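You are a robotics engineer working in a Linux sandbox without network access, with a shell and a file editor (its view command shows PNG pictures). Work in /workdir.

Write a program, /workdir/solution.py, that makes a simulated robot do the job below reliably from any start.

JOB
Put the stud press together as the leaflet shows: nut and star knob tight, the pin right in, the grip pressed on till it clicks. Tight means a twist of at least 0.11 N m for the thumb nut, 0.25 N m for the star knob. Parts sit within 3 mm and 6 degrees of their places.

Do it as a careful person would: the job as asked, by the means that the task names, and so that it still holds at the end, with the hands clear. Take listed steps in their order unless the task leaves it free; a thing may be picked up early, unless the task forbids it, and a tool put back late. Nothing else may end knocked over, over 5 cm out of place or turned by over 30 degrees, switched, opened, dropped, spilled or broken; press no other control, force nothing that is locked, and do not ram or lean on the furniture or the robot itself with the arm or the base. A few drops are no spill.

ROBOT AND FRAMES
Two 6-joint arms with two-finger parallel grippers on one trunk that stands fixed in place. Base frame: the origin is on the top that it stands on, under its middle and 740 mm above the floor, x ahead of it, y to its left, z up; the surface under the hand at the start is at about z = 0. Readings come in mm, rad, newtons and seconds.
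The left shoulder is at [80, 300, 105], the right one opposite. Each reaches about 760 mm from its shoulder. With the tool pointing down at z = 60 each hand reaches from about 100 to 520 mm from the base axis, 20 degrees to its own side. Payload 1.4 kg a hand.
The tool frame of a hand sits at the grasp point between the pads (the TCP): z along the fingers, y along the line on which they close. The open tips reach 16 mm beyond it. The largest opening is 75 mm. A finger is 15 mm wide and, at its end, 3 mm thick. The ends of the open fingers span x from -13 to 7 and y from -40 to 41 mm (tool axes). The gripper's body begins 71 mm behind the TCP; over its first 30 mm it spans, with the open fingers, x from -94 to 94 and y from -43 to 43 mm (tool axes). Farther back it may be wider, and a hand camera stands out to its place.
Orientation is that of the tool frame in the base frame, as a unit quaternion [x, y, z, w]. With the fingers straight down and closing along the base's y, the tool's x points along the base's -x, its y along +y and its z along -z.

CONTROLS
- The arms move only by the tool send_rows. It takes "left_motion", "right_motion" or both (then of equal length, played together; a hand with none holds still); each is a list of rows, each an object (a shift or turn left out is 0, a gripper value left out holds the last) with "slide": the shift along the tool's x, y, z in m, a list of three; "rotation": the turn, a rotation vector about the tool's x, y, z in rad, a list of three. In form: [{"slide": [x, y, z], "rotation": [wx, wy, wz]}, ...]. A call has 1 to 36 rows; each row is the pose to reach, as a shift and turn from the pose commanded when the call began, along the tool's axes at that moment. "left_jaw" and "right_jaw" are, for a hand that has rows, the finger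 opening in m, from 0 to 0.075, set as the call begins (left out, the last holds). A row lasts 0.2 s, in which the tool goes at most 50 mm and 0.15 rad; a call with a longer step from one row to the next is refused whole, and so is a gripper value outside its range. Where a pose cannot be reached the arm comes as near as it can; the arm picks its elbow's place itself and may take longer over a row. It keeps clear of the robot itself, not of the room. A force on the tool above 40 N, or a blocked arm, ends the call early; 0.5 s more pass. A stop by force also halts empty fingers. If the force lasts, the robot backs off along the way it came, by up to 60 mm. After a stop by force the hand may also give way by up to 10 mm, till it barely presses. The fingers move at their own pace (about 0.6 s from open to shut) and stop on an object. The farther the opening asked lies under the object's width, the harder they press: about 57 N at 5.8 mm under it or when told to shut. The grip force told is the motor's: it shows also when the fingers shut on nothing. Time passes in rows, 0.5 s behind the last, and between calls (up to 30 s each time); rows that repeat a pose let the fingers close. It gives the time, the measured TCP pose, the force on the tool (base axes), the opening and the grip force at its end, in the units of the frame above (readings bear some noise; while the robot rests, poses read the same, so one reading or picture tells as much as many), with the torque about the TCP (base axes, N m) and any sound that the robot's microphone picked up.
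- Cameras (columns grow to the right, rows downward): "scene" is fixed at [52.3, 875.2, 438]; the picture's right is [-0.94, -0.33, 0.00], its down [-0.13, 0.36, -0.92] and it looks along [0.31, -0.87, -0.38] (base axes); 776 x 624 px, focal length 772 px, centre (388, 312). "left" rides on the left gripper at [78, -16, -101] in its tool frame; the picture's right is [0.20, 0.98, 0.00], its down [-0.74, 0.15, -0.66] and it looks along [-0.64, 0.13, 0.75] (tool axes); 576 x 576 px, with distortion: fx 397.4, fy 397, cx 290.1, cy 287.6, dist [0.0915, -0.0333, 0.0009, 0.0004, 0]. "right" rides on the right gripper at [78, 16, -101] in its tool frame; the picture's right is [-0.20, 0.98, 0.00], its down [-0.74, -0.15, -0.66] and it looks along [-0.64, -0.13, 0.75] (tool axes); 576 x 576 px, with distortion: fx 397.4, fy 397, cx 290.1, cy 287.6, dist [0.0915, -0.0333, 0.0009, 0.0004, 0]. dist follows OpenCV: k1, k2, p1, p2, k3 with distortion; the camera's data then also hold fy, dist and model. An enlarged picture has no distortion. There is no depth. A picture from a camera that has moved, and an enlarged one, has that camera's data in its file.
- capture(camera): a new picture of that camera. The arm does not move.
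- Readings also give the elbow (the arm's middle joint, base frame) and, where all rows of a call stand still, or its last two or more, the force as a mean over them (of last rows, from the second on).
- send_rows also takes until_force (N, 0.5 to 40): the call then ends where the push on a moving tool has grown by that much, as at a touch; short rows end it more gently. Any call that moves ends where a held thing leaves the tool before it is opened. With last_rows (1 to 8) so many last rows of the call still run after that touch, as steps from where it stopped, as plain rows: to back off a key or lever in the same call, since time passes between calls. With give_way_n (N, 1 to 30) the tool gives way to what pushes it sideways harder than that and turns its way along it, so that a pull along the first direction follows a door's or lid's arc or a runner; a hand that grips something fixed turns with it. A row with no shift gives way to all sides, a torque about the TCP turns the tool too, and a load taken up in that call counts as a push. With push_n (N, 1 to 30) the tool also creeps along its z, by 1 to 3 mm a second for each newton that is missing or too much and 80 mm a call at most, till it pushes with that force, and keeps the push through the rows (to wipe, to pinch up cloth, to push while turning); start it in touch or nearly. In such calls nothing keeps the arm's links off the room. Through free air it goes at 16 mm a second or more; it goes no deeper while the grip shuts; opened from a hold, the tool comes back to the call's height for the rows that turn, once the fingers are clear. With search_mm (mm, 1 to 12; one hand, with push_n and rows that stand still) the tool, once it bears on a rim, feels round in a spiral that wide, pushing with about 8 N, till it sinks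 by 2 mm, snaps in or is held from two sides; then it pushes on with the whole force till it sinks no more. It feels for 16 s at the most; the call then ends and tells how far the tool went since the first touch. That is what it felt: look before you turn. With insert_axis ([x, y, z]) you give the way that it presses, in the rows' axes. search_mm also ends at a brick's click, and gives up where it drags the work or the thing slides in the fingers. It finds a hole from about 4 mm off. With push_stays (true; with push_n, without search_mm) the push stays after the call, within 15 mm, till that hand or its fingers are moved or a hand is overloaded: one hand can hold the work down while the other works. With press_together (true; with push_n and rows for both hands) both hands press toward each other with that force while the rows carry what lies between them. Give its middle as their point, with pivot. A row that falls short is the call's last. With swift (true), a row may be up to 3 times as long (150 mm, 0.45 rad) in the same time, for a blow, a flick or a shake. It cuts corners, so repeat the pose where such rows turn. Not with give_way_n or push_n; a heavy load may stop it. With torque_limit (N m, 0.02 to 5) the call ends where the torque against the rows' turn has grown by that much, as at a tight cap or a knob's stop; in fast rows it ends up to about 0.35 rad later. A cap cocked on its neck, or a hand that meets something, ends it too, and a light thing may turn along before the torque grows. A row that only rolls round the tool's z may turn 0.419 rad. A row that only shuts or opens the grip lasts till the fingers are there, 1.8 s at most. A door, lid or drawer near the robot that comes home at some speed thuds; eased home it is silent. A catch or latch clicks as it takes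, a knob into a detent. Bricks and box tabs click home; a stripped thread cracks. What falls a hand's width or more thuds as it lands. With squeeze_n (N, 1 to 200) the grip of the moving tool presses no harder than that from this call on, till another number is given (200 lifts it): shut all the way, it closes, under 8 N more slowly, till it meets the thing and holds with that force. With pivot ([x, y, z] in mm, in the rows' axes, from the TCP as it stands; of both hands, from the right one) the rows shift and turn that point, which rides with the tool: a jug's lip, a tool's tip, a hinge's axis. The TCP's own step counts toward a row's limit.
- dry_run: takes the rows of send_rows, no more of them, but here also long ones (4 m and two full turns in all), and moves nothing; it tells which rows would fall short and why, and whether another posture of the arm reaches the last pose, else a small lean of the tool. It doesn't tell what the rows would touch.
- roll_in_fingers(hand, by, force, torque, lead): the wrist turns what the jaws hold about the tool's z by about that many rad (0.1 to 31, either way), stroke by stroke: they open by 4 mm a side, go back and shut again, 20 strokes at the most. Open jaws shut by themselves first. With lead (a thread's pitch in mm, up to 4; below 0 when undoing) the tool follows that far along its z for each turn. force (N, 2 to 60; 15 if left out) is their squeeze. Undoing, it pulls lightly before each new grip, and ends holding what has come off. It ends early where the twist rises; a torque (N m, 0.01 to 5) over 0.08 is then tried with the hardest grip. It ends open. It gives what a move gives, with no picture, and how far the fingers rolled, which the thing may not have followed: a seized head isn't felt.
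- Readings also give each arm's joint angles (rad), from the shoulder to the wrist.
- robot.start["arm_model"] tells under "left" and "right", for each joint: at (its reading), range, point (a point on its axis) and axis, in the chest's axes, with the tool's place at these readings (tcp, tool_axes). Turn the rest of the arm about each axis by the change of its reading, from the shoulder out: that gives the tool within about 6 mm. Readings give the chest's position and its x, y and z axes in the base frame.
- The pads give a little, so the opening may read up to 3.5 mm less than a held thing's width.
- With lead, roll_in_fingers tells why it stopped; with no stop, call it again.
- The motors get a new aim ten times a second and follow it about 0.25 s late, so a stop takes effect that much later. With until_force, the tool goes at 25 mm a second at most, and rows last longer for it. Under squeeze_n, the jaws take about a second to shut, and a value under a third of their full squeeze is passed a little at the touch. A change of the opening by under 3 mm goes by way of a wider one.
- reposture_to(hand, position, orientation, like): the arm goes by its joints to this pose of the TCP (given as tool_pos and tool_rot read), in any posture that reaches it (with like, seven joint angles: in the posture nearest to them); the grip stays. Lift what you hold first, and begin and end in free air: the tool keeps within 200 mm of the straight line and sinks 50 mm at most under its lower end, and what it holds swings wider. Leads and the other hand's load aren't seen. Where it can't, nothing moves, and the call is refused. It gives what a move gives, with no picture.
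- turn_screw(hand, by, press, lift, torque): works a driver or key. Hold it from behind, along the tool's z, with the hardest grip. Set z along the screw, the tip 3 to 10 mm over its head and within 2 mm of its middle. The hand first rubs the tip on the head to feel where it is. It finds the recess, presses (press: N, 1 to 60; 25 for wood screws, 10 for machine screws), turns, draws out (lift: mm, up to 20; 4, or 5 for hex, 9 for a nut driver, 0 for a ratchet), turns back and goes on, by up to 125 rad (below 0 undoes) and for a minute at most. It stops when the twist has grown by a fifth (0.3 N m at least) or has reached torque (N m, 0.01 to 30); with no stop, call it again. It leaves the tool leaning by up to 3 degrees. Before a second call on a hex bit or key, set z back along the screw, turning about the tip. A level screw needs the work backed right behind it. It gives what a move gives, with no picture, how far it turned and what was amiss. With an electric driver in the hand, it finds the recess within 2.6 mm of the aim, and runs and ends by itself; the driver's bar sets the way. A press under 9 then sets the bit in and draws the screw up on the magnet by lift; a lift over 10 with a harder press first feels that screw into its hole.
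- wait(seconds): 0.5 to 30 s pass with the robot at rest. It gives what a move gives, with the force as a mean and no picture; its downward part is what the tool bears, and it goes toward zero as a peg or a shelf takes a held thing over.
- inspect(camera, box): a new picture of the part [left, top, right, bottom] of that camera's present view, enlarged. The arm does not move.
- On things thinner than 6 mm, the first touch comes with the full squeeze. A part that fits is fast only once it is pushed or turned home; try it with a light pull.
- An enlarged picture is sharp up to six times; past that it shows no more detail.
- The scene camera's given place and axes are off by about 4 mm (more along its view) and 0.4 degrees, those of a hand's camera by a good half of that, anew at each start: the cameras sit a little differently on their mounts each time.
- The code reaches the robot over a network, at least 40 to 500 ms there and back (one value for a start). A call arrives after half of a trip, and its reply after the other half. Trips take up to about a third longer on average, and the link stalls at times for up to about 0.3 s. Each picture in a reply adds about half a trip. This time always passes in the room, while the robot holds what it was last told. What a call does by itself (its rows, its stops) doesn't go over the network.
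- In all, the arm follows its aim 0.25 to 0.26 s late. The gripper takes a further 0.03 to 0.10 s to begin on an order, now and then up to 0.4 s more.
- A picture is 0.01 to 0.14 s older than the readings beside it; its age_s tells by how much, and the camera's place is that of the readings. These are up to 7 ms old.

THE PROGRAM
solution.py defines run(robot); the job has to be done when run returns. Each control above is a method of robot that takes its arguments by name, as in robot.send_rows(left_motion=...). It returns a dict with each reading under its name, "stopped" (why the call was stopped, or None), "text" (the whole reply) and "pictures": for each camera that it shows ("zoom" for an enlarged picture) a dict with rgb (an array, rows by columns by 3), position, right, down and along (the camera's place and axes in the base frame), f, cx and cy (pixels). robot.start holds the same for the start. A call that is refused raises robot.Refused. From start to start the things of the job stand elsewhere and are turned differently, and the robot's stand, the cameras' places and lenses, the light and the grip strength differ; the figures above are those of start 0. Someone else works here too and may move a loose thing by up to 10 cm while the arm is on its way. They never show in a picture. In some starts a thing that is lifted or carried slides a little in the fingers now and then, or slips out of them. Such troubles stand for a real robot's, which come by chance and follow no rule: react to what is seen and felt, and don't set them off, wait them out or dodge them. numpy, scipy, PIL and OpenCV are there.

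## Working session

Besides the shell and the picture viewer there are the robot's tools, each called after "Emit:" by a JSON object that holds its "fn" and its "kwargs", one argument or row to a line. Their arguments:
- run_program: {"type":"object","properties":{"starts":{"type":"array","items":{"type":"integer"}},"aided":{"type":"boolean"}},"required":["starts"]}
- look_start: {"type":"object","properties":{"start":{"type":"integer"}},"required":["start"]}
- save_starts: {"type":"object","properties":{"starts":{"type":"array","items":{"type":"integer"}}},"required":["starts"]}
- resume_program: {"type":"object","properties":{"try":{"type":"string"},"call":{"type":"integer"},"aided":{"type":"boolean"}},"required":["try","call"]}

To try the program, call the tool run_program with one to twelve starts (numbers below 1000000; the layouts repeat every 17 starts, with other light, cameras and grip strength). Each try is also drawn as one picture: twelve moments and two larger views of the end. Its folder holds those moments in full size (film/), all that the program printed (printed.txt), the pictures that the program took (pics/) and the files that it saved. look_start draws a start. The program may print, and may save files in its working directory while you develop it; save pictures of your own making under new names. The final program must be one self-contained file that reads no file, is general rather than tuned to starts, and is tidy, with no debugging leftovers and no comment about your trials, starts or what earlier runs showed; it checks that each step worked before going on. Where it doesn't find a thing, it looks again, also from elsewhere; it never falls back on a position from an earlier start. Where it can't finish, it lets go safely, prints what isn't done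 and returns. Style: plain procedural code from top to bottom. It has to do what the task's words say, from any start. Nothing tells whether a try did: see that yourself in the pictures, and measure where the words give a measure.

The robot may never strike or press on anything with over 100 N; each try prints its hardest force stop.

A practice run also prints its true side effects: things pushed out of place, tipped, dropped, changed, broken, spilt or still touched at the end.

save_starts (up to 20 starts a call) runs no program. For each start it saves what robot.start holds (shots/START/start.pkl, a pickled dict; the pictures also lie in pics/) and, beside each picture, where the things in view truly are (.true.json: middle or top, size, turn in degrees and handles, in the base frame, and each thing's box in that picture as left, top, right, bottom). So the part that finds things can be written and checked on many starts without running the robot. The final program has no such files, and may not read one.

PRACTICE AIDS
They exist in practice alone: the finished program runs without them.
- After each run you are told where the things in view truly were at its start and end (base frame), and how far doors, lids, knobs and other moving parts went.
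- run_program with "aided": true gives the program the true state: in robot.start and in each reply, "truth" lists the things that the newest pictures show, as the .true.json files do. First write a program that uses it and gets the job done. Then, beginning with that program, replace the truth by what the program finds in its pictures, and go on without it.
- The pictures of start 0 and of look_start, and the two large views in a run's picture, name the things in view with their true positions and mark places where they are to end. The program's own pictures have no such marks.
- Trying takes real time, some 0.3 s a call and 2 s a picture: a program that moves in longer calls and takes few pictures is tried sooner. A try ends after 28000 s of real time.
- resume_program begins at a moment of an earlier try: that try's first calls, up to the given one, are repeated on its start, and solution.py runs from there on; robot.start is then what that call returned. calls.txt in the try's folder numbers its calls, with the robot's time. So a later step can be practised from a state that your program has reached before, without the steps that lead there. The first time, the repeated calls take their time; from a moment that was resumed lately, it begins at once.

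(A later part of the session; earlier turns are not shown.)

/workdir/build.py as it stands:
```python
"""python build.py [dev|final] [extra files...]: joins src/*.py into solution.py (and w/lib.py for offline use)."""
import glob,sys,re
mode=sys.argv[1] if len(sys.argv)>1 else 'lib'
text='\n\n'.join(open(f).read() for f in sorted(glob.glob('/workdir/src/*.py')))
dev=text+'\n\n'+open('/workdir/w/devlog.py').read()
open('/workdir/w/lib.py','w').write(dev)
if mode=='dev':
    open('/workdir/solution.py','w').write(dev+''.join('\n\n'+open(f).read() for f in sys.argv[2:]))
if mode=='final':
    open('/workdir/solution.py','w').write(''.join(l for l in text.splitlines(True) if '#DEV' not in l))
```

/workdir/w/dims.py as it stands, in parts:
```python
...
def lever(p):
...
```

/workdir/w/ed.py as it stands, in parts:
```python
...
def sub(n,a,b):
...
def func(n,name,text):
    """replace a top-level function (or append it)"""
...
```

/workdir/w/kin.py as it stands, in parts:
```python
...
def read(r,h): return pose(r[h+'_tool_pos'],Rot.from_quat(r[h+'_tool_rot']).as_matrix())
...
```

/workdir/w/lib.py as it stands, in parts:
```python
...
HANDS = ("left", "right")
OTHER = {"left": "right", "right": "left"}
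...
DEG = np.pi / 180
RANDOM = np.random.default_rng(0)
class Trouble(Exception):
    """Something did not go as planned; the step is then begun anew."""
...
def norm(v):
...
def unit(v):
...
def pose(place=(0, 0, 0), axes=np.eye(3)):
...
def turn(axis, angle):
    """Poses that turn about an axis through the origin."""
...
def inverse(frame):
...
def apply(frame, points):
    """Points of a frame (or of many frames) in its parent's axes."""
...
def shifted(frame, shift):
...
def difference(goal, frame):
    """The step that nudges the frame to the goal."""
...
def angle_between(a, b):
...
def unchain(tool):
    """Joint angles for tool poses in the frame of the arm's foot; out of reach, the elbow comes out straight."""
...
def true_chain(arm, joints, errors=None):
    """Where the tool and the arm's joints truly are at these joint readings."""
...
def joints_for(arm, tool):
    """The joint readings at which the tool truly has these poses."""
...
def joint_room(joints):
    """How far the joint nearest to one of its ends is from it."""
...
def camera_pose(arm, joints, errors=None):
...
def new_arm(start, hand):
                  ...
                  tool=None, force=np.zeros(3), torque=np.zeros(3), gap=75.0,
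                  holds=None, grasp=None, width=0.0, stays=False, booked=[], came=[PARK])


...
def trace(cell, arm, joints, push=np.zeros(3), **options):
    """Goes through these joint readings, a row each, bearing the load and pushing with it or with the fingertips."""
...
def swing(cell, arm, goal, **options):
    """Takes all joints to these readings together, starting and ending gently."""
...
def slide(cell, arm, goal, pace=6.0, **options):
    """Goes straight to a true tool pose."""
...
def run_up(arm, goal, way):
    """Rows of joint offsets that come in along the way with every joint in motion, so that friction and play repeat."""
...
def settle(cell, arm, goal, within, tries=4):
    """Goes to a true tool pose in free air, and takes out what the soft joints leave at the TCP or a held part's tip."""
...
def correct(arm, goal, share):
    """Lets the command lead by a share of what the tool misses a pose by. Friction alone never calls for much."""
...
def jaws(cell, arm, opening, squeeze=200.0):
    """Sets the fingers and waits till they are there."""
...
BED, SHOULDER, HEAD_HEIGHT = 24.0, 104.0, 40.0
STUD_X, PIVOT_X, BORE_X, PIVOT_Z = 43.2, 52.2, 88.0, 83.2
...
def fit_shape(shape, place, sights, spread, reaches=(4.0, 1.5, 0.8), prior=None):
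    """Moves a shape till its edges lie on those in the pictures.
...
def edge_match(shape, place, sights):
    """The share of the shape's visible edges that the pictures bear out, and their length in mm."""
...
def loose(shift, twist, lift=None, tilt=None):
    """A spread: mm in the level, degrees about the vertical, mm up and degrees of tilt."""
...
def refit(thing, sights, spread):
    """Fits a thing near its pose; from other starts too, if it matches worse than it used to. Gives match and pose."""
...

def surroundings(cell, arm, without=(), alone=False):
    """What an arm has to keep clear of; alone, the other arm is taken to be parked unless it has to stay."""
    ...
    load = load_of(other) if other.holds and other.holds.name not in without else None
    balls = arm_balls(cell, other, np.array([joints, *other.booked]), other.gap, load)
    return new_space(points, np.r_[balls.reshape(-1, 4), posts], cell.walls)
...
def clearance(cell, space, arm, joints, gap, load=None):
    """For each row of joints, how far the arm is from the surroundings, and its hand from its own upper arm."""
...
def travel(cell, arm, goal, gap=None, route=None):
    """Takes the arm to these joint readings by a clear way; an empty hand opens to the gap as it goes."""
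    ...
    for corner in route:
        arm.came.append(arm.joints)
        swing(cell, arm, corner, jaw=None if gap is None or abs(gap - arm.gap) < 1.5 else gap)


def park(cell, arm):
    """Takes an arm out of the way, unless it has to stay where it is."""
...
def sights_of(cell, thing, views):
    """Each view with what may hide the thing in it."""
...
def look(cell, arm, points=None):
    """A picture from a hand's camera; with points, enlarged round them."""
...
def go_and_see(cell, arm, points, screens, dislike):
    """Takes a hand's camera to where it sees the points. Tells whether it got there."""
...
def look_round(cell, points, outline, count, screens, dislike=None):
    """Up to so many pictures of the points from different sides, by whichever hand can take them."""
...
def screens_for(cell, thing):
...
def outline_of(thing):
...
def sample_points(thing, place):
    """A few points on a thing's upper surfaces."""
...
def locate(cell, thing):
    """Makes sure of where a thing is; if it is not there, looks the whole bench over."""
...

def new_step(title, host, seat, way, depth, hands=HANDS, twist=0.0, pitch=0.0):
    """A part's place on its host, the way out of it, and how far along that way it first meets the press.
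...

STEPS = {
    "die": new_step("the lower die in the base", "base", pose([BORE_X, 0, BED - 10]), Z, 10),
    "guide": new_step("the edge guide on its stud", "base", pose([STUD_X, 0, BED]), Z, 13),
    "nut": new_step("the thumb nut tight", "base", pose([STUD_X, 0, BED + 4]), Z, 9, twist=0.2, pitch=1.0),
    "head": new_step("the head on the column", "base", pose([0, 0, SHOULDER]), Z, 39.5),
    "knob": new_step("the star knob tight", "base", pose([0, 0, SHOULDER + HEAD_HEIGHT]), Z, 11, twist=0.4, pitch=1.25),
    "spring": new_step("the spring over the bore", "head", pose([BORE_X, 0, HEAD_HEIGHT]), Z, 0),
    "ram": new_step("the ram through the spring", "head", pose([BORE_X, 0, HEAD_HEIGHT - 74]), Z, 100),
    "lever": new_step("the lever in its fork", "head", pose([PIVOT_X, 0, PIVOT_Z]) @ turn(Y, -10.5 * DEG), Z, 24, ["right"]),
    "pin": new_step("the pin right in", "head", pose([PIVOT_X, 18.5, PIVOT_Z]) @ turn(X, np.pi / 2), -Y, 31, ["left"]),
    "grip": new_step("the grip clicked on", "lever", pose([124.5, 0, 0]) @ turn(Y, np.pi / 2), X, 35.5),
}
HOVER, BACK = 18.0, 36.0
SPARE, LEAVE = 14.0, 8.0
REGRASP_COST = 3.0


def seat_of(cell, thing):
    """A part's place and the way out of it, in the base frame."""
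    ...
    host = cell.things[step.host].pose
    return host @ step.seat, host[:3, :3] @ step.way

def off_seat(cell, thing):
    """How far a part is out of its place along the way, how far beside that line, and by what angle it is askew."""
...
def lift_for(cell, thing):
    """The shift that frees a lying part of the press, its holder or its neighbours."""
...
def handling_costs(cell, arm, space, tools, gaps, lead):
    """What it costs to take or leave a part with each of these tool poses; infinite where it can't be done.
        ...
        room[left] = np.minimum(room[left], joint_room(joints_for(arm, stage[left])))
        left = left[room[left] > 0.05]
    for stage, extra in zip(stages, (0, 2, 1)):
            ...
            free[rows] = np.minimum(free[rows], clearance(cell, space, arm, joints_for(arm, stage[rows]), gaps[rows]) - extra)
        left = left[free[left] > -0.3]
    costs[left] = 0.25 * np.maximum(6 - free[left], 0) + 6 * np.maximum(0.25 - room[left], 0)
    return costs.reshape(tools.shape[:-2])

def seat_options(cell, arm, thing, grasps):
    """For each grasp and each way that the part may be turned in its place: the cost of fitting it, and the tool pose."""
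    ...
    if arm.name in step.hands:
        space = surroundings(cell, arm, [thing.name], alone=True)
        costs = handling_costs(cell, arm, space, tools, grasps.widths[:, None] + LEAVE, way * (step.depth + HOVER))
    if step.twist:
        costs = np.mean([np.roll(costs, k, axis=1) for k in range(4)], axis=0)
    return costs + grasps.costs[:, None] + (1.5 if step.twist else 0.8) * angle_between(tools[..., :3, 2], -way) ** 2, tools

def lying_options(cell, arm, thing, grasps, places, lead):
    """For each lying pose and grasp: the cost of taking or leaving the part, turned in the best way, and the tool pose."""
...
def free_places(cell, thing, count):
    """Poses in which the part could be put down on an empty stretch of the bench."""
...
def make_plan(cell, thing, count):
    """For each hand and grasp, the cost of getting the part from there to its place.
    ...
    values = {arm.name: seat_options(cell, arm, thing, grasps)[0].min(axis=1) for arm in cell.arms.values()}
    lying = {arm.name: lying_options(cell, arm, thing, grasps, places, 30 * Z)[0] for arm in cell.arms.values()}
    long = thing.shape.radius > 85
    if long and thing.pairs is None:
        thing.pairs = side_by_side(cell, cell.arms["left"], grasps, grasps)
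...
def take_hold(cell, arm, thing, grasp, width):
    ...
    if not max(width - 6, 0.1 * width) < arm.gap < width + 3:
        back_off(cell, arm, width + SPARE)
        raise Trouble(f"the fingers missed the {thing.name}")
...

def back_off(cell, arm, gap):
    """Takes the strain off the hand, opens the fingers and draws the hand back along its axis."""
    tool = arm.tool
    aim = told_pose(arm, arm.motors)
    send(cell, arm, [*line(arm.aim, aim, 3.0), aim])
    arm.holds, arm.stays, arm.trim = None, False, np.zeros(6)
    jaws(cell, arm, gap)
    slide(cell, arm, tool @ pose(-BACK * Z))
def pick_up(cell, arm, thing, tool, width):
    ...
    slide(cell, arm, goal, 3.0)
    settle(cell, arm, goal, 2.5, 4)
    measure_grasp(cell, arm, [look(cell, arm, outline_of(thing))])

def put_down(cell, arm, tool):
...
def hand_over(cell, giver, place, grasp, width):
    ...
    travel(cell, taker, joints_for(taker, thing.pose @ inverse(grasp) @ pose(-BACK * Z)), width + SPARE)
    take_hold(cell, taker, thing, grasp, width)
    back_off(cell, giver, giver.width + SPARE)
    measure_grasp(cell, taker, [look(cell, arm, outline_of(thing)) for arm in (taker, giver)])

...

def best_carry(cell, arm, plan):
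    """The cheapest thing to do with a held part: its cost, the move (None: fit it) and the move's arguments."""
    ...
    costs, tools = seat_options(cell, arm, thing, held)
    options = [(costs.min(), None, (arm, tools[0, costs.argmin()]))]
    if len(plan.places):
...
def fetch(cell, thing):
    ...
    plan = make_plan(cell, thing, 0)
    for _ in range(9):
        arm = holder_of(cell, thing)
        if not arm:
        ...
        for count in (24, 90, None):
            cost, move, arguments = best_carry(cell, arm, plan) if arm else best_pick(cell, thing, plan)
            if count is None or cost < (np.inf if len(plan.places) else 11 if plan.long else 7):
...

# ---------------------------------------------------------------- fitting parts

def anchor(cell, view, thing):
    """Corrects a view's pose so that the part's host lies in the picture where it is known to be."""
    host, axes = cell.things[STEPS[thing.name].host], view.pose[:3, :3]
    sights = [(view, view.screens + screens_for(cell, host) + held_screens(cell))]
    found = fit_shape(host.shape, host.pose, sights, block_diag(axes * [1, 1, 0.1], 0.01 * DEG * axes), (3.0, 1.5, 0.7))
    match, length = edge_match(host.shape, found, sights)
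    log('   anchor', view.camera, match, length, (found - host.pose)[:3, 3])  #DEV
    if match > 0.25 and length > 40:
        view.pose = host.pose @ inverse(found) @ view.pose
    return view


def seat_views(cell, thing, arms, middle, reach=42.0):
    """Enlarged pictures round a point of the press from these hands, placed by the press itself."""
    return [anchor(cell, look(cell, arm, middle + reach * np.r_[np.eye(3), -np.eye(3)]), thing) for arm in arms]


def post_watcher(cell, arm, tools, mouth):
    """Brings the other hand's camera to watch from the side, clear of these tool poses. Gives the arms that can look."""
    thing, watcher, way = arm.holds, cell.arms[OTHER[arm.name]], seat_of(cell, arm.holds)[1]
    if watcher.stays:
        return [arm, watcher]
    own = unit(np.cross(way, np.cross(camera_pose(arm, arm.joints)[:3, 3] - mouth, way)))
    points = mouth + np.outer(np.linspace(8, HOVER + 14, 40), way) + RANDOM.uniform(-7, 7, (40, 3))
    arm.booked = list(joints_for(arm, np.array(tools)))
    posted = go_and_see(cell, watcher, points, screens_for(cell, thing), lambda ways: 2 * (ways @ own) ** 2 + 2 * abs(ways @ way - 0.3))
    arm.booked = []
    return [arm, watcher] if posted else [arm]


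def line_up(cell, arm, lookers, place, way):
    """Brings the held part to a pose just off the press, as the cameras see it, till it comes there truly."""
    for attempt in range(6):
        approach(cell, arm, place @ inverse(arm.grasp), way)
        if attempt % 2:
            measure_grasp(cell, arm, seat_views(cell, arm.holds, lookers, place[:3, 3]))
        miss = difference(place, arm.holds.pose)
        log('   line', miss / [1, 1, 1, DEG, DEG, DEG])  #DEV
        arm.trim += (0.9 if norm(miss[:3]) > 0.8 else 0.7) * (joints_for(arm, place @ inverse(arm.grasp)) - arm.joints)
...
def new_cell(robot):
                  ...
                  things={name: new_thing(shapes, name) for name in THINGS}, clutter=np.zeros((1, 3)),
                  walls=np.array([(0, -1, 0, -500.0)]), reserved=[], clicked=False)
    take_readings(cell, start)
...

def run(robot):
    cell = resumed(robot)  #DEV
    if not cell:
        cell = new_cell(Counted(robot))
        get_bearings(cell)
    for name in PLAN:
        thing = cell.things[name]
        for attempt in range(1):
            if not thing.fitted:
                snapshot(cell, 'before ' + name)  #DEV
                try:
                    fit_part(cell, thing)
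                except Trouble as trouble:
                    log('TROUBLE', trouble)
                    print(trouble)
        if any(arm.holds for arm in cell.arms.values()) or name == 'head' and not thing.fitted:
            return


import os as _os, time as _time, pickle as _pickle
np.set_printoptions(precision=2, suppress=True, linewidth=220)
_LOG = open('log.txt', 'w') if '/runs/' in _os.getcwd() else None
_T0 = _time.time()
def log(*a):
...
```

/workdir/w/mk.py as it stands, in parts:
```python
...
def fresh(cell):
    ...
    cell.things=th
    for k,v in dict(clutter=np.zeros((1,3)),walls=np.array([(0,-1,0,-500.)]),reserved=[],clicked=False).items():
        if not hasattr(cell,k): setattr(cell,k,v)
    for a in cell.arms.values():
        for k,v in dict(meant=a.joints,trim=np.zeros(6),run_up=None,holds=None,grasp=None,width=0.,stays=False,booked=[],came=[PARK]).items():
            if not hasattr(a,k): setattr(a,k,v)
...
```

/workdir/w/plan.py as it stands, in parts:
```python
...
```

```bash
cd /workdir/w && cat > e2.py <<'E'
from ed import *
sub(2,'booked=[], came','booked=[], reserved=[], came')
sub(14,' reserved=[],','')
sub(8,'''        arm.came.append(arm.joints)
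        swing(cell, arm, corner, jaw=None if gap is None or abs(gap - arm.gap) < 1.5 else gap)
''','''        swing(cell, arm, corner, jaw=None if gap is None or abs(gap - arm.gap) < 1.5 else gap)
        arm.came.append(corner)
''')
sub(8,'def surroundings(cell, arm, without=(), alone=False):','def surroundings(cell, arm, without=(), alone=False, postures=()):')
sub(8,'np.array([joints, *other.booked])','np.array([joints, *other.booked, *postures])')
func(8,'retreat','''
def retreat(cell, arm):
    """Takes an arm back to where it last stood in free air; an empty hand opens a little first."""
    free = true_chain(arm, arm.came[-1])[0]
    if not arm.stays and norm((free - arm.tool)[:3, 3]) > 5:
        if not arm.holds:
            let_go(cell, arm, arm.gap + 7)
        if norm((free - arm.tool)[:3, 3]) < 130:
            slide(cell, arm, free)
        else:
            swing(cell, arm, arm.came[-1])
''')
func(3,'let_go','''
def let_go(cell, arm, gap):
    """Takes the strain off the hand and opens the fingers."""
    arm.holds, arm.stays, arm.trim = None, False, np.zeros(6)
    trace(cell, arm, arm.motors[None])
    jaws(cell, arm, gap)
''')
# ---- planning
func(11,'new_step','''
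def new_step(title, host, seat, way, depth, hands=HANDS, caught=2.5, push=6.0, twist=0.0, pitch=0.0):
    """A part's place on its host, the way out of it, how far along that way it first meets the press and from where on
    it counts as caught, and the hardest push. A part with a thread also has the twist to tighten it with and its pitch.
    """
    return Record(**locals())
''')
import re
f='/workdir/src/11_planning.py'; s=open(f).read()
s=re.sub(r'STEPS = \{.*?\n\}\n','''STEPS = {
    "die": new_step("the lower die in the base", "base", pose([BORE_X, 0, BED - 10]), Z, 10),
    "guide": new_step("the edge guide on its stud", "base", pose([STUD_X, 0, BED]), Z, 13, caught=1.3),
    "nut": new_step("the thumb nut tight", "base", pose([STUD_X, 0, BED + 4]), Z, 9,
                    caught=7.0, push=3, twist=0.2, pitch=1.0),
    "head": new_step("the head on the column", "base", pose([0, 0, SHOULDER]), Z, 39.5, push=9),
    "knob": new_step("the star knob tight", "base", pose([0, 0, SHOULDER + HEAD_HEIGHT]), Z, 11,
                     caught=9.0, push=3, twist=0.4, pitch=1.25),
    "spring": new_step("the spring over the bore", "head", pose([BORE_X, 0, HEAD_HEIGHT]), Z, 0),
    "ram": new_step("the ram through the spring", "head", pose([BORE_X, 0, HEAD_HEIGHT - 74]), Z, 100),
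    "lever": new_step("the lever in its fork", "head", pose([PIVOT_X, 0, PIVOT_Z]) @ turn(Y, -11.5 * DEG), Z, 24,
                      ["right"], caught=4.0),
    "pin": new_step("the pin right in", "head", pose([PIVOT_X, 18.5, PIVOT_Z]) @ turn(X, np.pi / 2), -Y, 31,
                    ["left"], caught=9.0, push=12),
    "grip": new_step("the grip clicked on", "lever", pose([124.5, 0, 0]) @ turn(Y, np.pi / 2), X, 35.5, push=30),
}
''',s,flags=re.S); open(f,'w').write(s)
sub(11,'return host @ step.seat, host','return host @ step.seat @ thing.spin, host')
sub(11,'left = left[room[left] > 0.05]','left = left[room[left] > 0.025]')
sub(11,'''        left = left[free[left] > -0.3]
    costs[left] = 0.25 * np.maximum(6 - free[left], 0) + 6 * np.maximum(0.25 - room[left], 0)
''','''        left = left[free[left] > -1.5]
    costs[left] = np.interp(free[left], [-1.5, 0.5, 6], [6, 1.4, 0]) + np.interp(room[left], [0.025, 0.07, 0.25], [5, 1.1, 0])
''')
sub(11,'''        space = surroundings(cell, arm, [thing.name], alone=True)
        costs = handling''','''        space = surroundings(cell, arm, [thing.name], True, cell.arms[OTHER[arm.name]].reserved)
        costs = handling''')
sub(11,'''        costs = np.mean([np.roll(costs, k, axis=1) for k in range(4)], axis=0)
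''','''        sums = np.cumsum([np.roll(costs, k, axis=1) for k in range(9)], axis=0)
        costs = np.min([sums[k] / (k + 1) + 8 / k - 1 for k in range(2, 9)], axis=0)
''')
sub(11,'''    lying = {arm.name: lying_options(cell, arm, thing, grasps, places, 30 * Z)[0] for arm in cell.arms.values()}
''','''    lying = {arm.name: lying_options(cell, arm, thing, grasps, places, 30 * Z)[0]
             + (np.inf if arm.holds and arm.holds is not thing else 0) for arm in cell.arms.values()}
''')
sub(11,'long = thing.shape.radius > 85','long = thing.shape.radius > 85 and all(arm.holds is thing or not arm.holds for arm in cell.arms.values())')
# ---- handling
func(12,'back_off','''
def back_off(cell, arm, gap):
    """Lets go and draws the hand back along its axis."""
    let_go(cell, arm, gap)
    slide(cell, arm, arm.tool @ pose(-BACK * Z))
    arm.came.append(arm.meant)
''')
sub(12,'''    settle(cell, arm, goal, 2.5, 4)
''','''    arm.came.append(arm.meant)
    settle(cell, arm, goal, 3.0)
''')
sub(12,'''    take_hold(cell, taker, thing, grasp, width)
''','''    take_hold(cell, taker, thing, grasp, width)
    taker.came.append(taker.meant)
''')
sub(12,'def best_carry(cell, arm, plan):','def best_carry(cell, arm, plan, haste):')
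sub(12,'options = [(costs.min(), None,','options = [(costs.min() - haste, None,')
sub(12,'''    for _ in range(9):
        arm = holder_of''','''    for moves in range(9):
        arm = holder_of''')
sub(12,'best_carry(cell, arm, plan) if','best_carry(cell, arm, plan, 0.7 * moves) if')
func(12,'set_aside','''
def set_aside(cell, arm):
    """Puts what a hand holds on a free place of the bench."""
    places = free_places(cell, arm.holds, 400)
    costs, tools = lying_options(cell, arm, arm.holds, present_grasp(arm), places, 30 * Z)
    if not np.isfinite(costs.min(initial=np.inf)):
        raise Trouble(f"there is no place to put the {arm.holds.name} down")
    put_down(cell, arm, tools[costs.argmin(), 0])
''')
open('/workdir/src/13_assembling.py','w').write('''# ---------------------------------------------------------------- fitting parts

def anchor(cell, view, host):
    """Corrects a view's pose so that a fixed piece of the press lies in the picture where it is known to be."""
    axes, sights = view.pose[:3, :3], [(view, view.screens + screens_for(cell, host) + held_screens(cell))]
    found = fit_shape(host.shape, host.pose, sights, block_diag(axes * [1, 1, 0.1], 0.01 * DEG * axes), (3.0, 1.5, 0.7))
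    match, length = edge_match(host.shape, found, sights)
    log('   anchor', view.camera, match, length, (found - host.pose)[:3, 3])  #DEV
    if match > 0.25 and length > 40:
        view.pose = host.pose @ inverse(found) @ view.pose
    return view


def seat_views(cell, thing, arms, middle, reach=42.0):
    """Enlarged pictures round a point of the press from these hands, made to agree with the part's host.

    The lever has play in its fork, so it is measured anew instead.
    """
    host = cell.things[STEPS[thing.name].host]
    reach *= 2 if host.name == "lever" else 1
    views = [look(cell, arm, middle + reach * np.r_[np.eye(3), -np.eye(3)]) for arm in arms]
    if host.name != "lever":
        return [anchor(cell, view, host) for view in views]
    sights = [(view, screens + held_screens(cell)) for view, screens in sights_of(cell, host, views)]
    match, place = refit(host, sights, loose(0.3, 1.2, 0.2, 0.5))
    log('   lever', match, difference(place, host.pose) / [1, 1, 1, DEG, DEG, DEG])  #DEV
    if match > 0.25:
        host.pose = place
    return views


def post_watcher(cell, arm, thing):
    """Brings the other hand's camera to watch from the side as a held part is fitted. Gives the arms that can look."""
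    step, watcher, (seat, way) = STEPS[thing.name], cell.arms[OTHER[arm.name]], seat_of(cell, thing)
    if watcher.stays:
        return [arm, watcher]
    mouth = seat[:3, 3] + way * (0 if thing.name == "lever" else step.depth)
    own = unit(np.cross(way, np.cross(camera_pose(arm, arm.joints)[:3, 3] - mouth, way)))
    points = mouth + np.outer(np.linspace(8, HOVER + 14, 40), way) + RANDOM.uniform(-7, 7, (40, 3))
    angles = np.linspace(*stroke_ends(cell, arm, thing), 6) if step.twist else np.zeros(1)
    tools = seat @ turn(Z, angles) @ inverse(arm.grasp)
    arm.booked = list(joints_for(arm, np.r_[tools, tools[:1] @ pose(-BACK * Z)]))
    posted = go_and_see(cell, watcher, points, screens_for(cell, thing), lambda ways: 2 * (ways @ own) ** 2 + 2 * abs(ways @ way - 0.3))
    arm.booked = []
    return [arm, watcher] if posted else [arm]


def tool_at(cell, arm, out, aside=0.0):
    """The tool's pose with the held part so far out from its place."""
    seat, way = seat_of(cell, arm.holds)
    return shifted(seat, way * out + aside) @ inverse(arm.grasp)


def line_up(cell, arm, lookers, out, within):
    """Runs the held part up to so far out from its place, again and again till the cameras see it come there truly."""
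    for attempt in range(8):
        trace(cell, arm, joints_for(arm, tool_at(cell, arm, out)) + arm.run_up)
        if attempt % 2:
            measure_grasp(cell, arm, seat_views(cell, arm.holds, lookers, arm.holds.pose[:3, 3]))
        miss = difference(tool_at(cell, arm, out) @ arm.grasp, arm.holds.pose)
        log('   line', miss / [1, 1, 1, DEG, DEG, DEG])  #DEV
        correct(arm, tool_at(cell, arm, out), 0.9 if norm(miss[:3]) > 0.8 else 0.7)
        if attempt and norm(miss[:3]) < within and norm(miss[3:]) < 1.0 * DEG:
            break


def feed_in(cell, arm, mouth, scatter):
    """Tries the held part in a mouth so far out from its place and, if it enters, feeds it on, pushing where it sticks.

    Gives how far it is still out.
    """
    thing, (seat, way) = arm.holds, seat_of(cell, arm.holds)
    aside = np.cross(way, RANDOM.normal(size=3)) * scatter
    trace(cell, arm, joints_for(arm, tool_at(cell, arm, max(mouth - 4.5, -1.0), aside)) + arm.run_up)
    before, push = mouth, 0.0
    while True:
        miss = (thing.pose - seat)[:3, 3] - aside
        out = miss @ way
        log('   feed', push, out, difference(thing.pose, seat) / [1, 1, 1, DEG, DEG, DEG], aside, arm.force)  #DEV
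        if push == 0:
            correct(arm, shifted(arm.tool, out * way - miss), 0.4)
        push = max(push - 3, 0) if out < before - 2 else push + 3
        if out < 0.6 and (cell.clicked or thing.name != "grip") or push > (STEPS[thing.name].push if out < mouth - 2 else 3 * (mouth > 0)):
            return out
        slide(cell, arm, tool_at(cell, arm, max(out - (2 if push else 7), -1.5), aside), 2.5, push=-push * way)
        before = out


def insert(cell, arm, tool):
    """Carries the held part to the press and puts it into its place. Gives the arms whose cameras see it."""
    thing, step = arm.holds, STEPS[arm.holds.name]
    thing.spin = inverse(cell.things[step.host].pose @ step.seat) @ tool @ arm.grasp
    hover = tool_at(cell, arm, step.depth + HOVER)
    park(cell, cell.arms[OTHER[arm.name]])
    travel(cell, arm, joints_for(arm, hover))
    settle(cell, arm, hover, 2.0)
    lookers = post_watcher(cell, arm, thing)
    measure_grasp(cell, arm, [look(cell, each, outline_of(thing)) for each in lookers])
    snapshot(cell, 'hover ' + thing.name)  #DEV
    mouth = step.depth
    for attempt in range(18):
        if attempt % 3 == 0:
            arm.run_up = run_up(arm, tool_at(cell, arm, mouth), seat_of(cell, thing)[1])
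            line_up(cell, arm, lookers, mouth + 3.5, 0.8)
        out = feed_in(cell, arm, mouth, min(0.12 * attempt, 0.7))
        if out < step.caught:
            return lookers
        mouth = out + 0.5 if 12 < out < mouth - 6 else mouth
    raise Trouble(f"the {thing.name} would not go in")


def inspect_seat(cell, thing, lookers):
    """Measures a part that was let go on the press. Tells whether it is there."""
    middle, reach = outline_of(thing).mean(axis=0), max(42.0, thing.shape.radius)
    sights = sights_of(cell, thing, seat_views(cell, thing, lookers, middle, reach))
    match, thing.pose = refit(thing, sights, loose(2, 15 if STEPS[thing.name].twist else 3, 2, 1))
    log('  seated', thing.name, 'match', match, np.array(off_seat(cell, thing)) / [1, 1, DEG], difference(thing.pose, seat_of(cell, thing)[0]) / [1, 1, 1, DEG, DEG, DEG])  #DEV
    show(cell, 'seated', sights, thing, thing.pose)  #DEV
    return match > 0.3


def sits(cell, thing, within):
    """Whether a part is in line with its place and no farther out than this."""
    out, beside, askew = off_seat(cell, thing)
    return -2.5 < out < within and beside < 2.0 and askew < 5 * DEG


def stroke_gap(thing):
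    return 2 * norm(thing.shape.corners[:, :2]).max() + LEAVE - 1


def stroke_ends(cell, arm, thing):
    """The angles between which the hand has room to turn a part on its thread."""
    angles, space = np.arange(-120, 121, 4) * DEG, surroundings(cell, arm, [thing.name], alone=True)
    joints = joints_for(arm, seat_of(cell, thing)[0] @ turn(Z, angles) @ inverse(arm.grasp))
    ease = np.minimum(50 * joint_room(joints) - 2, clearance(cell, space, arm, joints, stroke_gap(thing)))
    stretches = ndimage.label(ease >= min(ease[24:31].min(), 1.0))[0]
    low, high = angles[stretches == stretches[30]][[0, -1]]
    return low, min(high, low + 144 * DEG)


def screw_on(cell, arm, lookers):
    """Turns the held part down its thread stroke by stroke, till the wrist feels it tight.

    The fingers squeeze lightly, so that they slip before the thread comes to harm.
    """
    thing, step, (seat, way) = arm.holds, STEPS[arm.holds.name], seat_of(cell, arm.holds)
    (low, high), grasp = stroke_ends(cell, arm, thing), shifted(arm.grasp, -Y * arm.grasp[1, 3])
    log('  strokes', low / DEG, high / DEG)  #DEV

    def sweep(start, end, waits, **options):
        angles = np.r_[[start] * waits, np.linspace(start, end, int(abs(end - start) / 0.12) + 2), end]
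        trace(cell, arm, joints_for(arm, shifted(seat, way * max(out, 0)) @ turn(Z, angles) @ inverse(grasp)), **options)

    arm.holds, out, squeeze, twists = None, off_seat(cell, thing)[0], 13.0, []
    advance, turned = step.pitch * (high - low) / (2 * np.pi), 0.0
    for stroke in range(int((step.depth + 3) / advance)):
        sweep(high if stroke else 0.0, low, 0, push=-way * (3 if out > step.caught - 2.5 else 0))
        twists.append((arm.torque + np.cross((arm.tool - seat)[:3, 3], arm.force) / 1000) @ way)
        twist = twists[-1] - np.clip(np.median(twists), -0.03, 0.08)
        out, turned = out - advance, turned + high - low
        log('   turn', stroke, out, 'twist', twist, twists[-1], arm.force, arm.gap, arm.squeeze, (unchain(inverse(arm.foot) @ arm.aim) - arm.motors) / DEG)  #DEV
        sweep(low, high, 3, jaw=stroke_gap(thing))
        if twist > step.twist or turned > 6:
            thing.pose = shifted(thing.pose, way * (max(out, 0) - off_seat(cell, thing)[0]))
            if not (inspect_seat(cell, thing, lookers) and sits(cell, thing, step.depth)):
                raise Trouble(f"the {thing.name} is not on its thread")
            out, turned = off_seat(cell, thing)[0], 0.0
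            if twist > step.twist and out < 1.2:
                return
        if out < -0.3 or out < 1.2 and twist > 0.5 * step.twist:
            squeeze = min(1.25 * squeeze, 45)
        jaws(cell, arm, 0, squeeze)
        if abs(arm.gap - arm.width) > 5:
            raise Trouble(f"the {thing.name} is not on its thread")
    raise Trouble(f"the {thing.name} would not come tight")


def push_home(cell, arm, thing):
    """Presses on a part's end with the shut fingertips."""
    way, out = seat_of(cell, thing)[1], off_seat(cell, thing)[0]
    axes = Rotation.random(4000, RANDOM).as_matrix()
    axes = axes[axes[:, :, 2] @ way < -0.4]
    tools = pose(apply(seat_of(cell, thing)[0], Z * thing.shape.corners[:, 2].max()), axes) @ pose([-1.5, 0, -16])
    costs = handling_costs(cell, arm, surroundings(cell, arm, [thing.name]), tools, 0.0, (out + HOVER) * way)
    if not np.isfinite(costs.min()):
        raise Trouble(f"the {thing.name} cannot be reached")
    tool = tools[np.argmin(costs + 3 * angle_between(axes[:, :, 2], -way))]
    travel(cell, arm, joints_for(arm, shifted(tool, (out + HOVER) * way)), 1.0)
    settle(cell, arm, shifted(tool, (out + 7) * way), 1.0)
    slide(cell, arm, shifted(tool, (out - 2) * way), 2.0)
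    for push in (0.5, 1.0):
        slide(cell, arm, tool, 2.0, push=-way * push * STEPS[thing.name].push)
        log('   push', difference(arm.tool, tool)[:3], arm.force)  #DEV
    slide(cell, arm, shifted(tool, (out + HOVER) * way))


def fit_part(cell, thing):
    """Fetches a part, puts it in its place and makes sure that it sits there."""
    arm, tool = fetch(cell, thing)
    snapshot(cell, 'held ' + thing.name)  #DEV
    lookers = insert(cell, arm, tool)
    if STEPS[thing.name].twist:
        screw_on(cell, arm, lookers)
    back_off(cell, arm, max(arm.gap, arm.width + LEAVE))
    if not (inspect_seat(cell, thing, lookers) and sits(cell, thing, 1.6)):
        raise Trouble(f"the {thing.name} does not sit right")
    thing.fitted = True
    if thing.name == "knob":
        remeasure(cell, cell.things["head"])


def remeasure(cell, thing):
    """Measures a fitted part from several sides, as others are to go onto it."""
    views = look_round(cell, sample_points(thing, thing.pose), outline_of(thing), 3, screens_for(cell, thing))
    views = [anchor(cell, view, cell.things[STEPS[thing.name].host]) for view in views]
    match, place = refit(thing, sights_of(cell, thing, views), loose(1.5, 2))
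    log('  again', thing.name, match, difference(place, seat_of(cell, thing)[0]) / [1, 1, 1, DEG, DEG, DEG])  #DEV
    show(cell, 'seated', sights_of(cell, thing, views), thing, place)  #DEV
    if match > 0.3:
        thing.pose = place


def reserve_room(cell):
    """Chooses a posture for the hand with the pin that leaves the hand with the lever a good one too."""
    (left, right), lever, pin = cell.arms.values(), cell.things["lever"], cell.things["pin"]
    left.reserved, options = [], [(np.inf, [])]
    costs, tools = seat_options(cell, right, lever, lever.grasps)
    for k in np.argsort(costs[:, 0])[:40:5]:
        right.reserved = [joints_for(right, tools[k, 0])]
        pin_costs, pin_tools = seat_options(cell, left, pin, pin.grasps)
        tool = pin_tools.reshape(-1, 4, 4)[pin_costs.argmin()]
        options.append((costs[k, 0] + pin_costs.min(), joints_for(left, shifted(tool, np.outer([0, 45], seat_of(cell, pin)[1])))))
    log('  reserve', [round(float(option[0]), 1) for option in options])  #DEV
    left.reserved, right.reserved = min(options, key=lambda option: option[0])[1], []


def fit_lever(cell, lever):
    """The lever would tip out of its fork, so the right hand goes on holding it there; the left has the pin ready."""
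    (left, right), pin = cell.arms.values(), cell.things["pin"]
    if not holder_of(cell, lever):
        if not left.holds:
            locate(cell, pin)
            if lying_options(cell, left, pin, pin.grasps, pin.pose[None], lift_for(cell, pin))[0].min() > 4:
                fetch(cell, pin)
        if left.holds:
            set_aside(cell, left)
        reserve_room(cell)
    right.reserved = [joints_for(right, fetch(cell, lever)[1])]
    snapshot(cell, 'held lever')  #DEV
    fetch(cell, pin)
    snapshot(cell, 'held both')  #DEV
    lookers = insert(cell, *fetch(cell, lever))
    line_up(cell, right, lookers, 0.0, 0.45)
    right.stays = lever.fitted = True


def fit_pin(cell, pin):
    """Puts the pin through fork and lever, lets go of both, and presses the pin right in."""
    (left, right), lever = cell.arms.values(), cell.things["lever"]
    if right.holds:
        insert(cell, *fetch(cell, pin))
        back_off(cell, left, left.width + LEAVE)
        back_off(cell, right, right.width + SPARE)
        left.reserved = right.reserved = []
    for attempt in range(4):
        views = look_round(cell, sample_points(pin, pin.pose), pin.pose[:3, 3] + 50 * np.r_[np.eye(3), -np.eye(3)], 2, screens_for(cell, pin))
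        sights = sights_of(cell, pin, [anchor(cell, view, cell.things["head"]) for view in views])
        match, pin.pose = refit(pin, sights, loose(2, 1, 0.5))
        log('  pin', match, np.array(off_seat(cell, pin)) / [1, 1, DEG])  #DEV
        show(cell, 'seated', sights, pin, pin.pose)  #DEV
        if attempt and match > 0.3 and sits(cell, pin, 0.9):
            pin.fitted = True
            return remeasure(cell, lever)
        park(cell, right)
        push_home(cell, left, pin)
    raise Trouble("the pin would not go right in")
''')
func(14,'run','''
def run(robot):
    cell = resumed(robot)  #DEV
    if not cell:
        cell = new_cell(Counted(robot))
        get_bearings(cell)
    for name in PLAN:
        thing = cell.things[name]
        for attempt in range(2):
            if not thing.fitted:
                snapshot(cell, 'before ' + name)  #DEV
                try:
                    {"lever": fit_lever, "pin": fit_pin}.get(name, fit_part)(cell, thing)
                except Trouble as trouble:
                    log('TROUBLE', trouble)
                    print(trouble)
                    for arm in cell.arms.values():
                        retreat(cell, arm)
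        if not thing.fitted:
            return
    for arm in cell.arms.values():
        park(cell, arm)
''')
E
python3 e2.py && sed -i 's/,reserved=\[\],clicked/,clicked/; s/booked=\[\],came/booked=[],reserved=[],came/' mk.py && cd .. && python3 build.py && cd w && cat > p2.py <<'E'
import os; os.environ['OPENBLAS_NUM_THREADS']='1'
from mk import *
import lib
def sim_fetch(cell,t):
    plan=make_plan(cell,t,0); out=[]; t0=time.time()
    for moves in range(9):
        arm=holder_of(cell,t)
        for count in (24,90,None):
            cost,move,args=best_carry(cell,arm,plan,.7*moves) if arm else best_pick(cell,t,plan)
            if count is None or cost<(np.inf if len(plan.places) else 11 if plan.long else 7): break
            plan=make_plan(cell,t,count)
        a=args[0]; out.append(f'{a.name[0]}:{move and move.__name__} {cost:.1f}')
        if not np.isfinite(cost): break
        if move is None:
            out.append(f'w{a.width:.0f} z{args[1][:3,2].round(1)} x{args[1][:3,0].round(1)} at{apply(inverse(a.grasp),8*Z).round()}')
            st=STEPS[t.name]; t.spin=inverse(cell.things[st.host].pose@st.seat)@args[1]@a.grasp
            if st.twist: out.append(np.array(stroke_ends(cell,a,t))/DEG)
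            break
        if move is pick_up: a.holds,a.grasp,a.width=t,inverse(args[2])@t.pose,args[3]; a.gap=a.width
        if move is put_down: t.pose=args[1]@a.grasp; a.holds=None
        if move is hand_over: b=cell.arms[OTHER[a.name]]; a.holds=None; b.holds,b.grasp,b.width=t,args[2],args[3]; b.gap=b.width
    print(' ',t.name,*out,len(plan.places),f'{time.time()-t0:.0f}s'); return args
for s in map(int,sys.argv[2:]):
    cell=getcell(s); print('layout',s,cell.things['base'].pose[:2,3]); left,right=cell.arms.values()
    for n in STEPS:
        t=cell.things[n]
        if n=='spring' and t.pose[2,2]<0: t.pose=t.pose@pose([0,0,26])@turn(X,np.pi)
        if n in sys.argv[1] or sys.argv[1]=='all':
            if n=='lever': reserve_room(cell)
            args=sim_fetch(cell,t)
            if n=='lever' and right.holds: right.reserved=[joints_for(right,args[1])]
        t.pose=seat_of(cell,t)[0]
        if n!='lever':
            for a in cell.arms.values(): a.holds=None; a.stays=False; a.reserved=[]
E
(python3 p2.py nut,knob,lever,pin,grip 0 3 4 13 > mk1.log 2>&1 & python3 p2.py nut,knob,lever,pin,grip 6 7 8 12 > mk2.log 2>&1; wait); cat mk1.log mk2.log | tr -s ' ' | cut -c1-220
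```

```text
layout 0 [336.02 135.16]
 nut l:pick_up 2.3 l:None 0.6 w20 z[ 0. -0. -1.] x[-0.5 0.9 -0. ] at[ 0. -0. 23.] [-64. 4.] 0 1s
 knob l:pick_up 2.0 l:None 0.4 w37 z[ 0.5 -0. -0.9] x[-0.9 0. -0.5] at[ 1. 1. 14.] [-112. 4.] 0 1s
[10] reserve [inf, 3.1, 3.6, 3.9, 4.1, inf, 4.3, 5.0, 4.7]
 lever l:pick_up 7.3 l:hand_over 6.0 r:None 0.2 w15 z[ 0.5 0.8 -0.2] x[ 0.9 -0.5 0.1] at[102. -1. -0.] 0 1s
 pin l:pick_up 3.0 l:None 0.3 w15 z[ 1. -0.3 -0.1] x[0.3 0.9 0.2] at[-0. 1. 42.] 0 0s
 grip r:pick_up 2.9 r:None 1.3 w21 z[ 0.9 -0.1 -0.5] x[-0. -1. 0.2] at[-4. 0. 43.] 0 1s
layout 3 [298.14 -60.24]
 nut r:pick_up 3.9 r:None 2.1 w20 z[-0.2 0.1 -1. ] x[-0.8 0.5 0.3] at[ 0. 1. 22.] [-56. 4.] 0 1s
 knob l:pick_up 9.1 l:None 4.7 w37 z[ 0.9 -0.5 0. ] x[ 0. -0. -1.] at[-2. -2. 19.] [-56. 28.] 24 4s
[41] reserve [inf, 4.7, 5.1, 5.4, inf, 5.8, 6.0, 6.2, 6.7]
 lever r:pick_up 11.1 r:hand_over 9.7 l:hand_over 5.3 r:None 0.0 w16 z[ 0.7 0.7 -0.1] x[ 0.7 -0.7 0.1] at[74. 12. 0.] 21 2s
 pin l:pick_up 5.2 l:None 0.8 w15 z[ 0.7 -0.2 -0.7] x[-0.7 -0.2 -0.7] at[ 1. -1. 42.] 0 0s
 grip r:pick_up 1.7 r:None 0.7 w21 z[ 0.7 0.1 -0.7] x[-0.2 1. -0. ] at[ 8. -0. 31.] 0 1s
layout 4 [286.48 88.92]
 nut l:pick_up 2.3 l:None 0.6 w20 z[ 0. -0. -1.] x[-0.5 0.9 -0. ] at[ 0. -0. 23.] [-64. 4.] 0 1s
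 knob l:pick_up 1.8 l:None 0.2 w37 z[ 0.5 0. -0.9] x[-0.9 -0. -0.5] at[ 1. -1. 14.] [-120. 0.] 0 0s
[64] reserve [inf, 3.1, 3.5, 4.2, 4.5, 4.4, 4.9, 4.9, 4.9]
 lever l:pick_up 7.3 l:hand_over 6.0 r:None 0.2 w15 z[ 0.5 0.8 -0.2] x[ 0.9 -0.5 0.1] at[102. -1. -0.] 0 1s
 pin l:pick_up 3.7 l:None 1.0 w15 z[ 1. -0.2 -0.1] x[-0.3 -0.8 -0.5] at[-0. -1. 42.] 0 1s
 grip r:pick_up 1.1 r:None -0.2 w21 z[ 0.7 0.7 -0.3] x[ 0.7 -0.7 -0. ] at[ 5. 0. 40.] 0 1s
layout 13 [249.31 -7.03]
 nut l:pick_up 3.0 l:None 1.2 w20 z[ 0. -0. -1.] x[-0.5 0.9 -0. ] at[ 0. 0. 22.] [-64. 4.] 0 1s
 knob l:pick_up 8.2 l:put_down 5.9 l:pick_up 2.5 l:None -1.4 w37 z[ 0.5 -0. -0.9] x[-0.9 0. -0.5] at[-1. 2. 21.] [-120. 8.] 24 7s
[94] reserve [inf, 5.1, 6.0, 6.1, inf, 6.4, 7.0, inf, 6.9]
 lever r:pick_up 10.9 r:hand_over 9.4 l:hand_over 5.0 r:None -0.2 w16 z[ 0.5 0.9 -0.2] x[ 0.9 -0.5 0.1] at[71. 11. 0.] 0 0s
 pin l:pick_up inf 90 34s
 grip r:pick_up 1.6 r:None 0.7 w21 z[ 0.7 0.1 -0.7] x[-0.2 1. -0. ] at[ 8. -0. 31.] 0 1s
layout 6 [242.57 -14.58]
 nut l:pick_up 3.8 l:None 2.1 w20 z[ 0. -0. -1.] x[-0.5 0.9 -0. ] at[-0. 0. 22.] [-64. 4.] 0 0s
 knob l:pick_up 6.5 l:None 2.6 w37 z[ 0.7 -0.7 -0.3] x[-0.2 0.2 -1. ] at[-2. -2. 20.] [-84. 24.] 0 0s
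[9] reserve [inf, 4.8, 7.4, 6.2, 6.4, 6.6, 7.5, 9.3, inf]
 lever r:pick_up 11.2 r:hand_over 9.8 l:hand_over 5.4 r:None -0.4 w8 z[ 0. 0.7 -0.7] x[-0. -0.7 -0.7] at[ 60. 0. -11.] 24 3s
 pin l:pick_up inf 90 41s
 grip r:pick_up 1.8 r:None 0.7 w21 z[ 0.7 0.1 -0.7] x[-0.2 1. -0. ] at[ 3. -0. 36.] 0 1s
layout 7 [339.39 -11.36]
 nut r:pick_up 4.0 r:None 2.2 w20 z[-0.2 0.1 -1. ] x[-0.8 0.5 0.3] at[ 0. -0. 22.] [-56. 4.] 0 1s
 knob l:pick_up 2.0 l:None 0.3 w37 z[ 0.5 0. -0.9] x[-0.9 -0. -0.5] at[ 1. -1. 14.] [-116. 0.] 0 1s
[77] reserve [inf, 3.5, 4.3, 5.1, 4.6, 5.0, 6.1, 5.1, inf]
 lever r:pick_up 10.0 r:hand_over 8.7 l:hand_over 4.3 r:None -1.2 w8 z[ 0. 0.7 -0.7] x[-0. -0.7 -0.7] at[ 60. 0. -11.] 0 1s
 pin l:pick_up 4.0 l:None 1.0 w15 z[ 0.7 -0.7 -0.2] x[0.7 0.7 0.2] at[-2. 1. 42.] 0 0s
 grip r:pick_up 1.4 r:None 0.2 w21 z[ 0.4 0.3 -0.8] x[ 0.2 -0.9 -0.3] at[ 5. 0. 41.] 0 1s
layout 8 [288.78 139.46]
 nut l:pick_up 2.3 l:None 0.6 w20 z[-0. -0. -1.] x[-0.5 0.9 -0. ] at[ 0. 0. 22.] [-64. 4.] 0 0s
 knob l:pick_up 1.9 l:None 0.3 w37 z[ 0.5 -0. -0.9] x[-0.9 0. -0.5] at[-0. 2. 14.] [-116. 4.] 0 1s
[105] reserve [inf, 3.1, 3.6, 4.1, inf, 4.4, 4.5, 4.8, 4.9]
 lever r:pick_up 9.4 r:hand_over 8.1 l:hand_over 3.7 r:None -1.5 w8 z[-0. 0.6 -0.8] x[ 0. -0.8 -0.6] at[ 83. 0. -12.] 0 0s
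 pin l:pick_up 3.7 l:None 0.4 w15 z[ 0.9 -0.4 -0.4] x[-0.5 -0.6 -0.6] at[-0. 1. 42.] 0 1s
 grip r:pick_up 1.1 r:None -0.2 w21 z[ 0.2 0.6 -0.8] x[ 0.2 -0.8 -0.5] at[ 5. 0. 40.] 0 1s
layout 12 [344.8 -62.59]
 nut r:pick_up 3.4 r:None 1.6 w20 z[-0.2 0.1 -1. ] x[-0.8 0.5 0.3] at[ 0. -1. 22.] [-68. 8.] 0 1s
 knob l:pick_up 2.3 l:None 0.6 w37 z[ 0.5 -0.2 -0.9] x[-0.8 0.3 -0.5] at[-0. 2. 14.] [-88. 20.] 0 0s
[130] reserve [inf, 4.3, 4.8, 5.0, 5.3, inf, 5.4, inf, inf]
 lever r:pick_up 11.3 r:hand_over 9.9 l:hand_over 5.5 r:None -0.5 w16 z[ 0.7 0.7 -0.1] x[-0.7 0.7 -0.1] at[78. -2. -0.] 24 3s
 pin l:pick_up 3.6 l:None 0.2 w15 z[ 1. -0.3 0. ] x[-0.3 -1. 0. ] at[ 1. -0. 42.] 0 1s
 grip r:pick_up 1.6 r:None 0.7 w21 z[ 0.9 0.2 -0.3] x[-0.2 1. -0.1] at[ 8. -0. 31.] 0 1s
```

```bash
cd /workdir && echo 'PLAN=list(STEPS)' > w/plan.py && python3 build.py dev w/plan.py && python3 -m pyflakes solution.py 2>/dev/null | head
```

```text
(no output)
```

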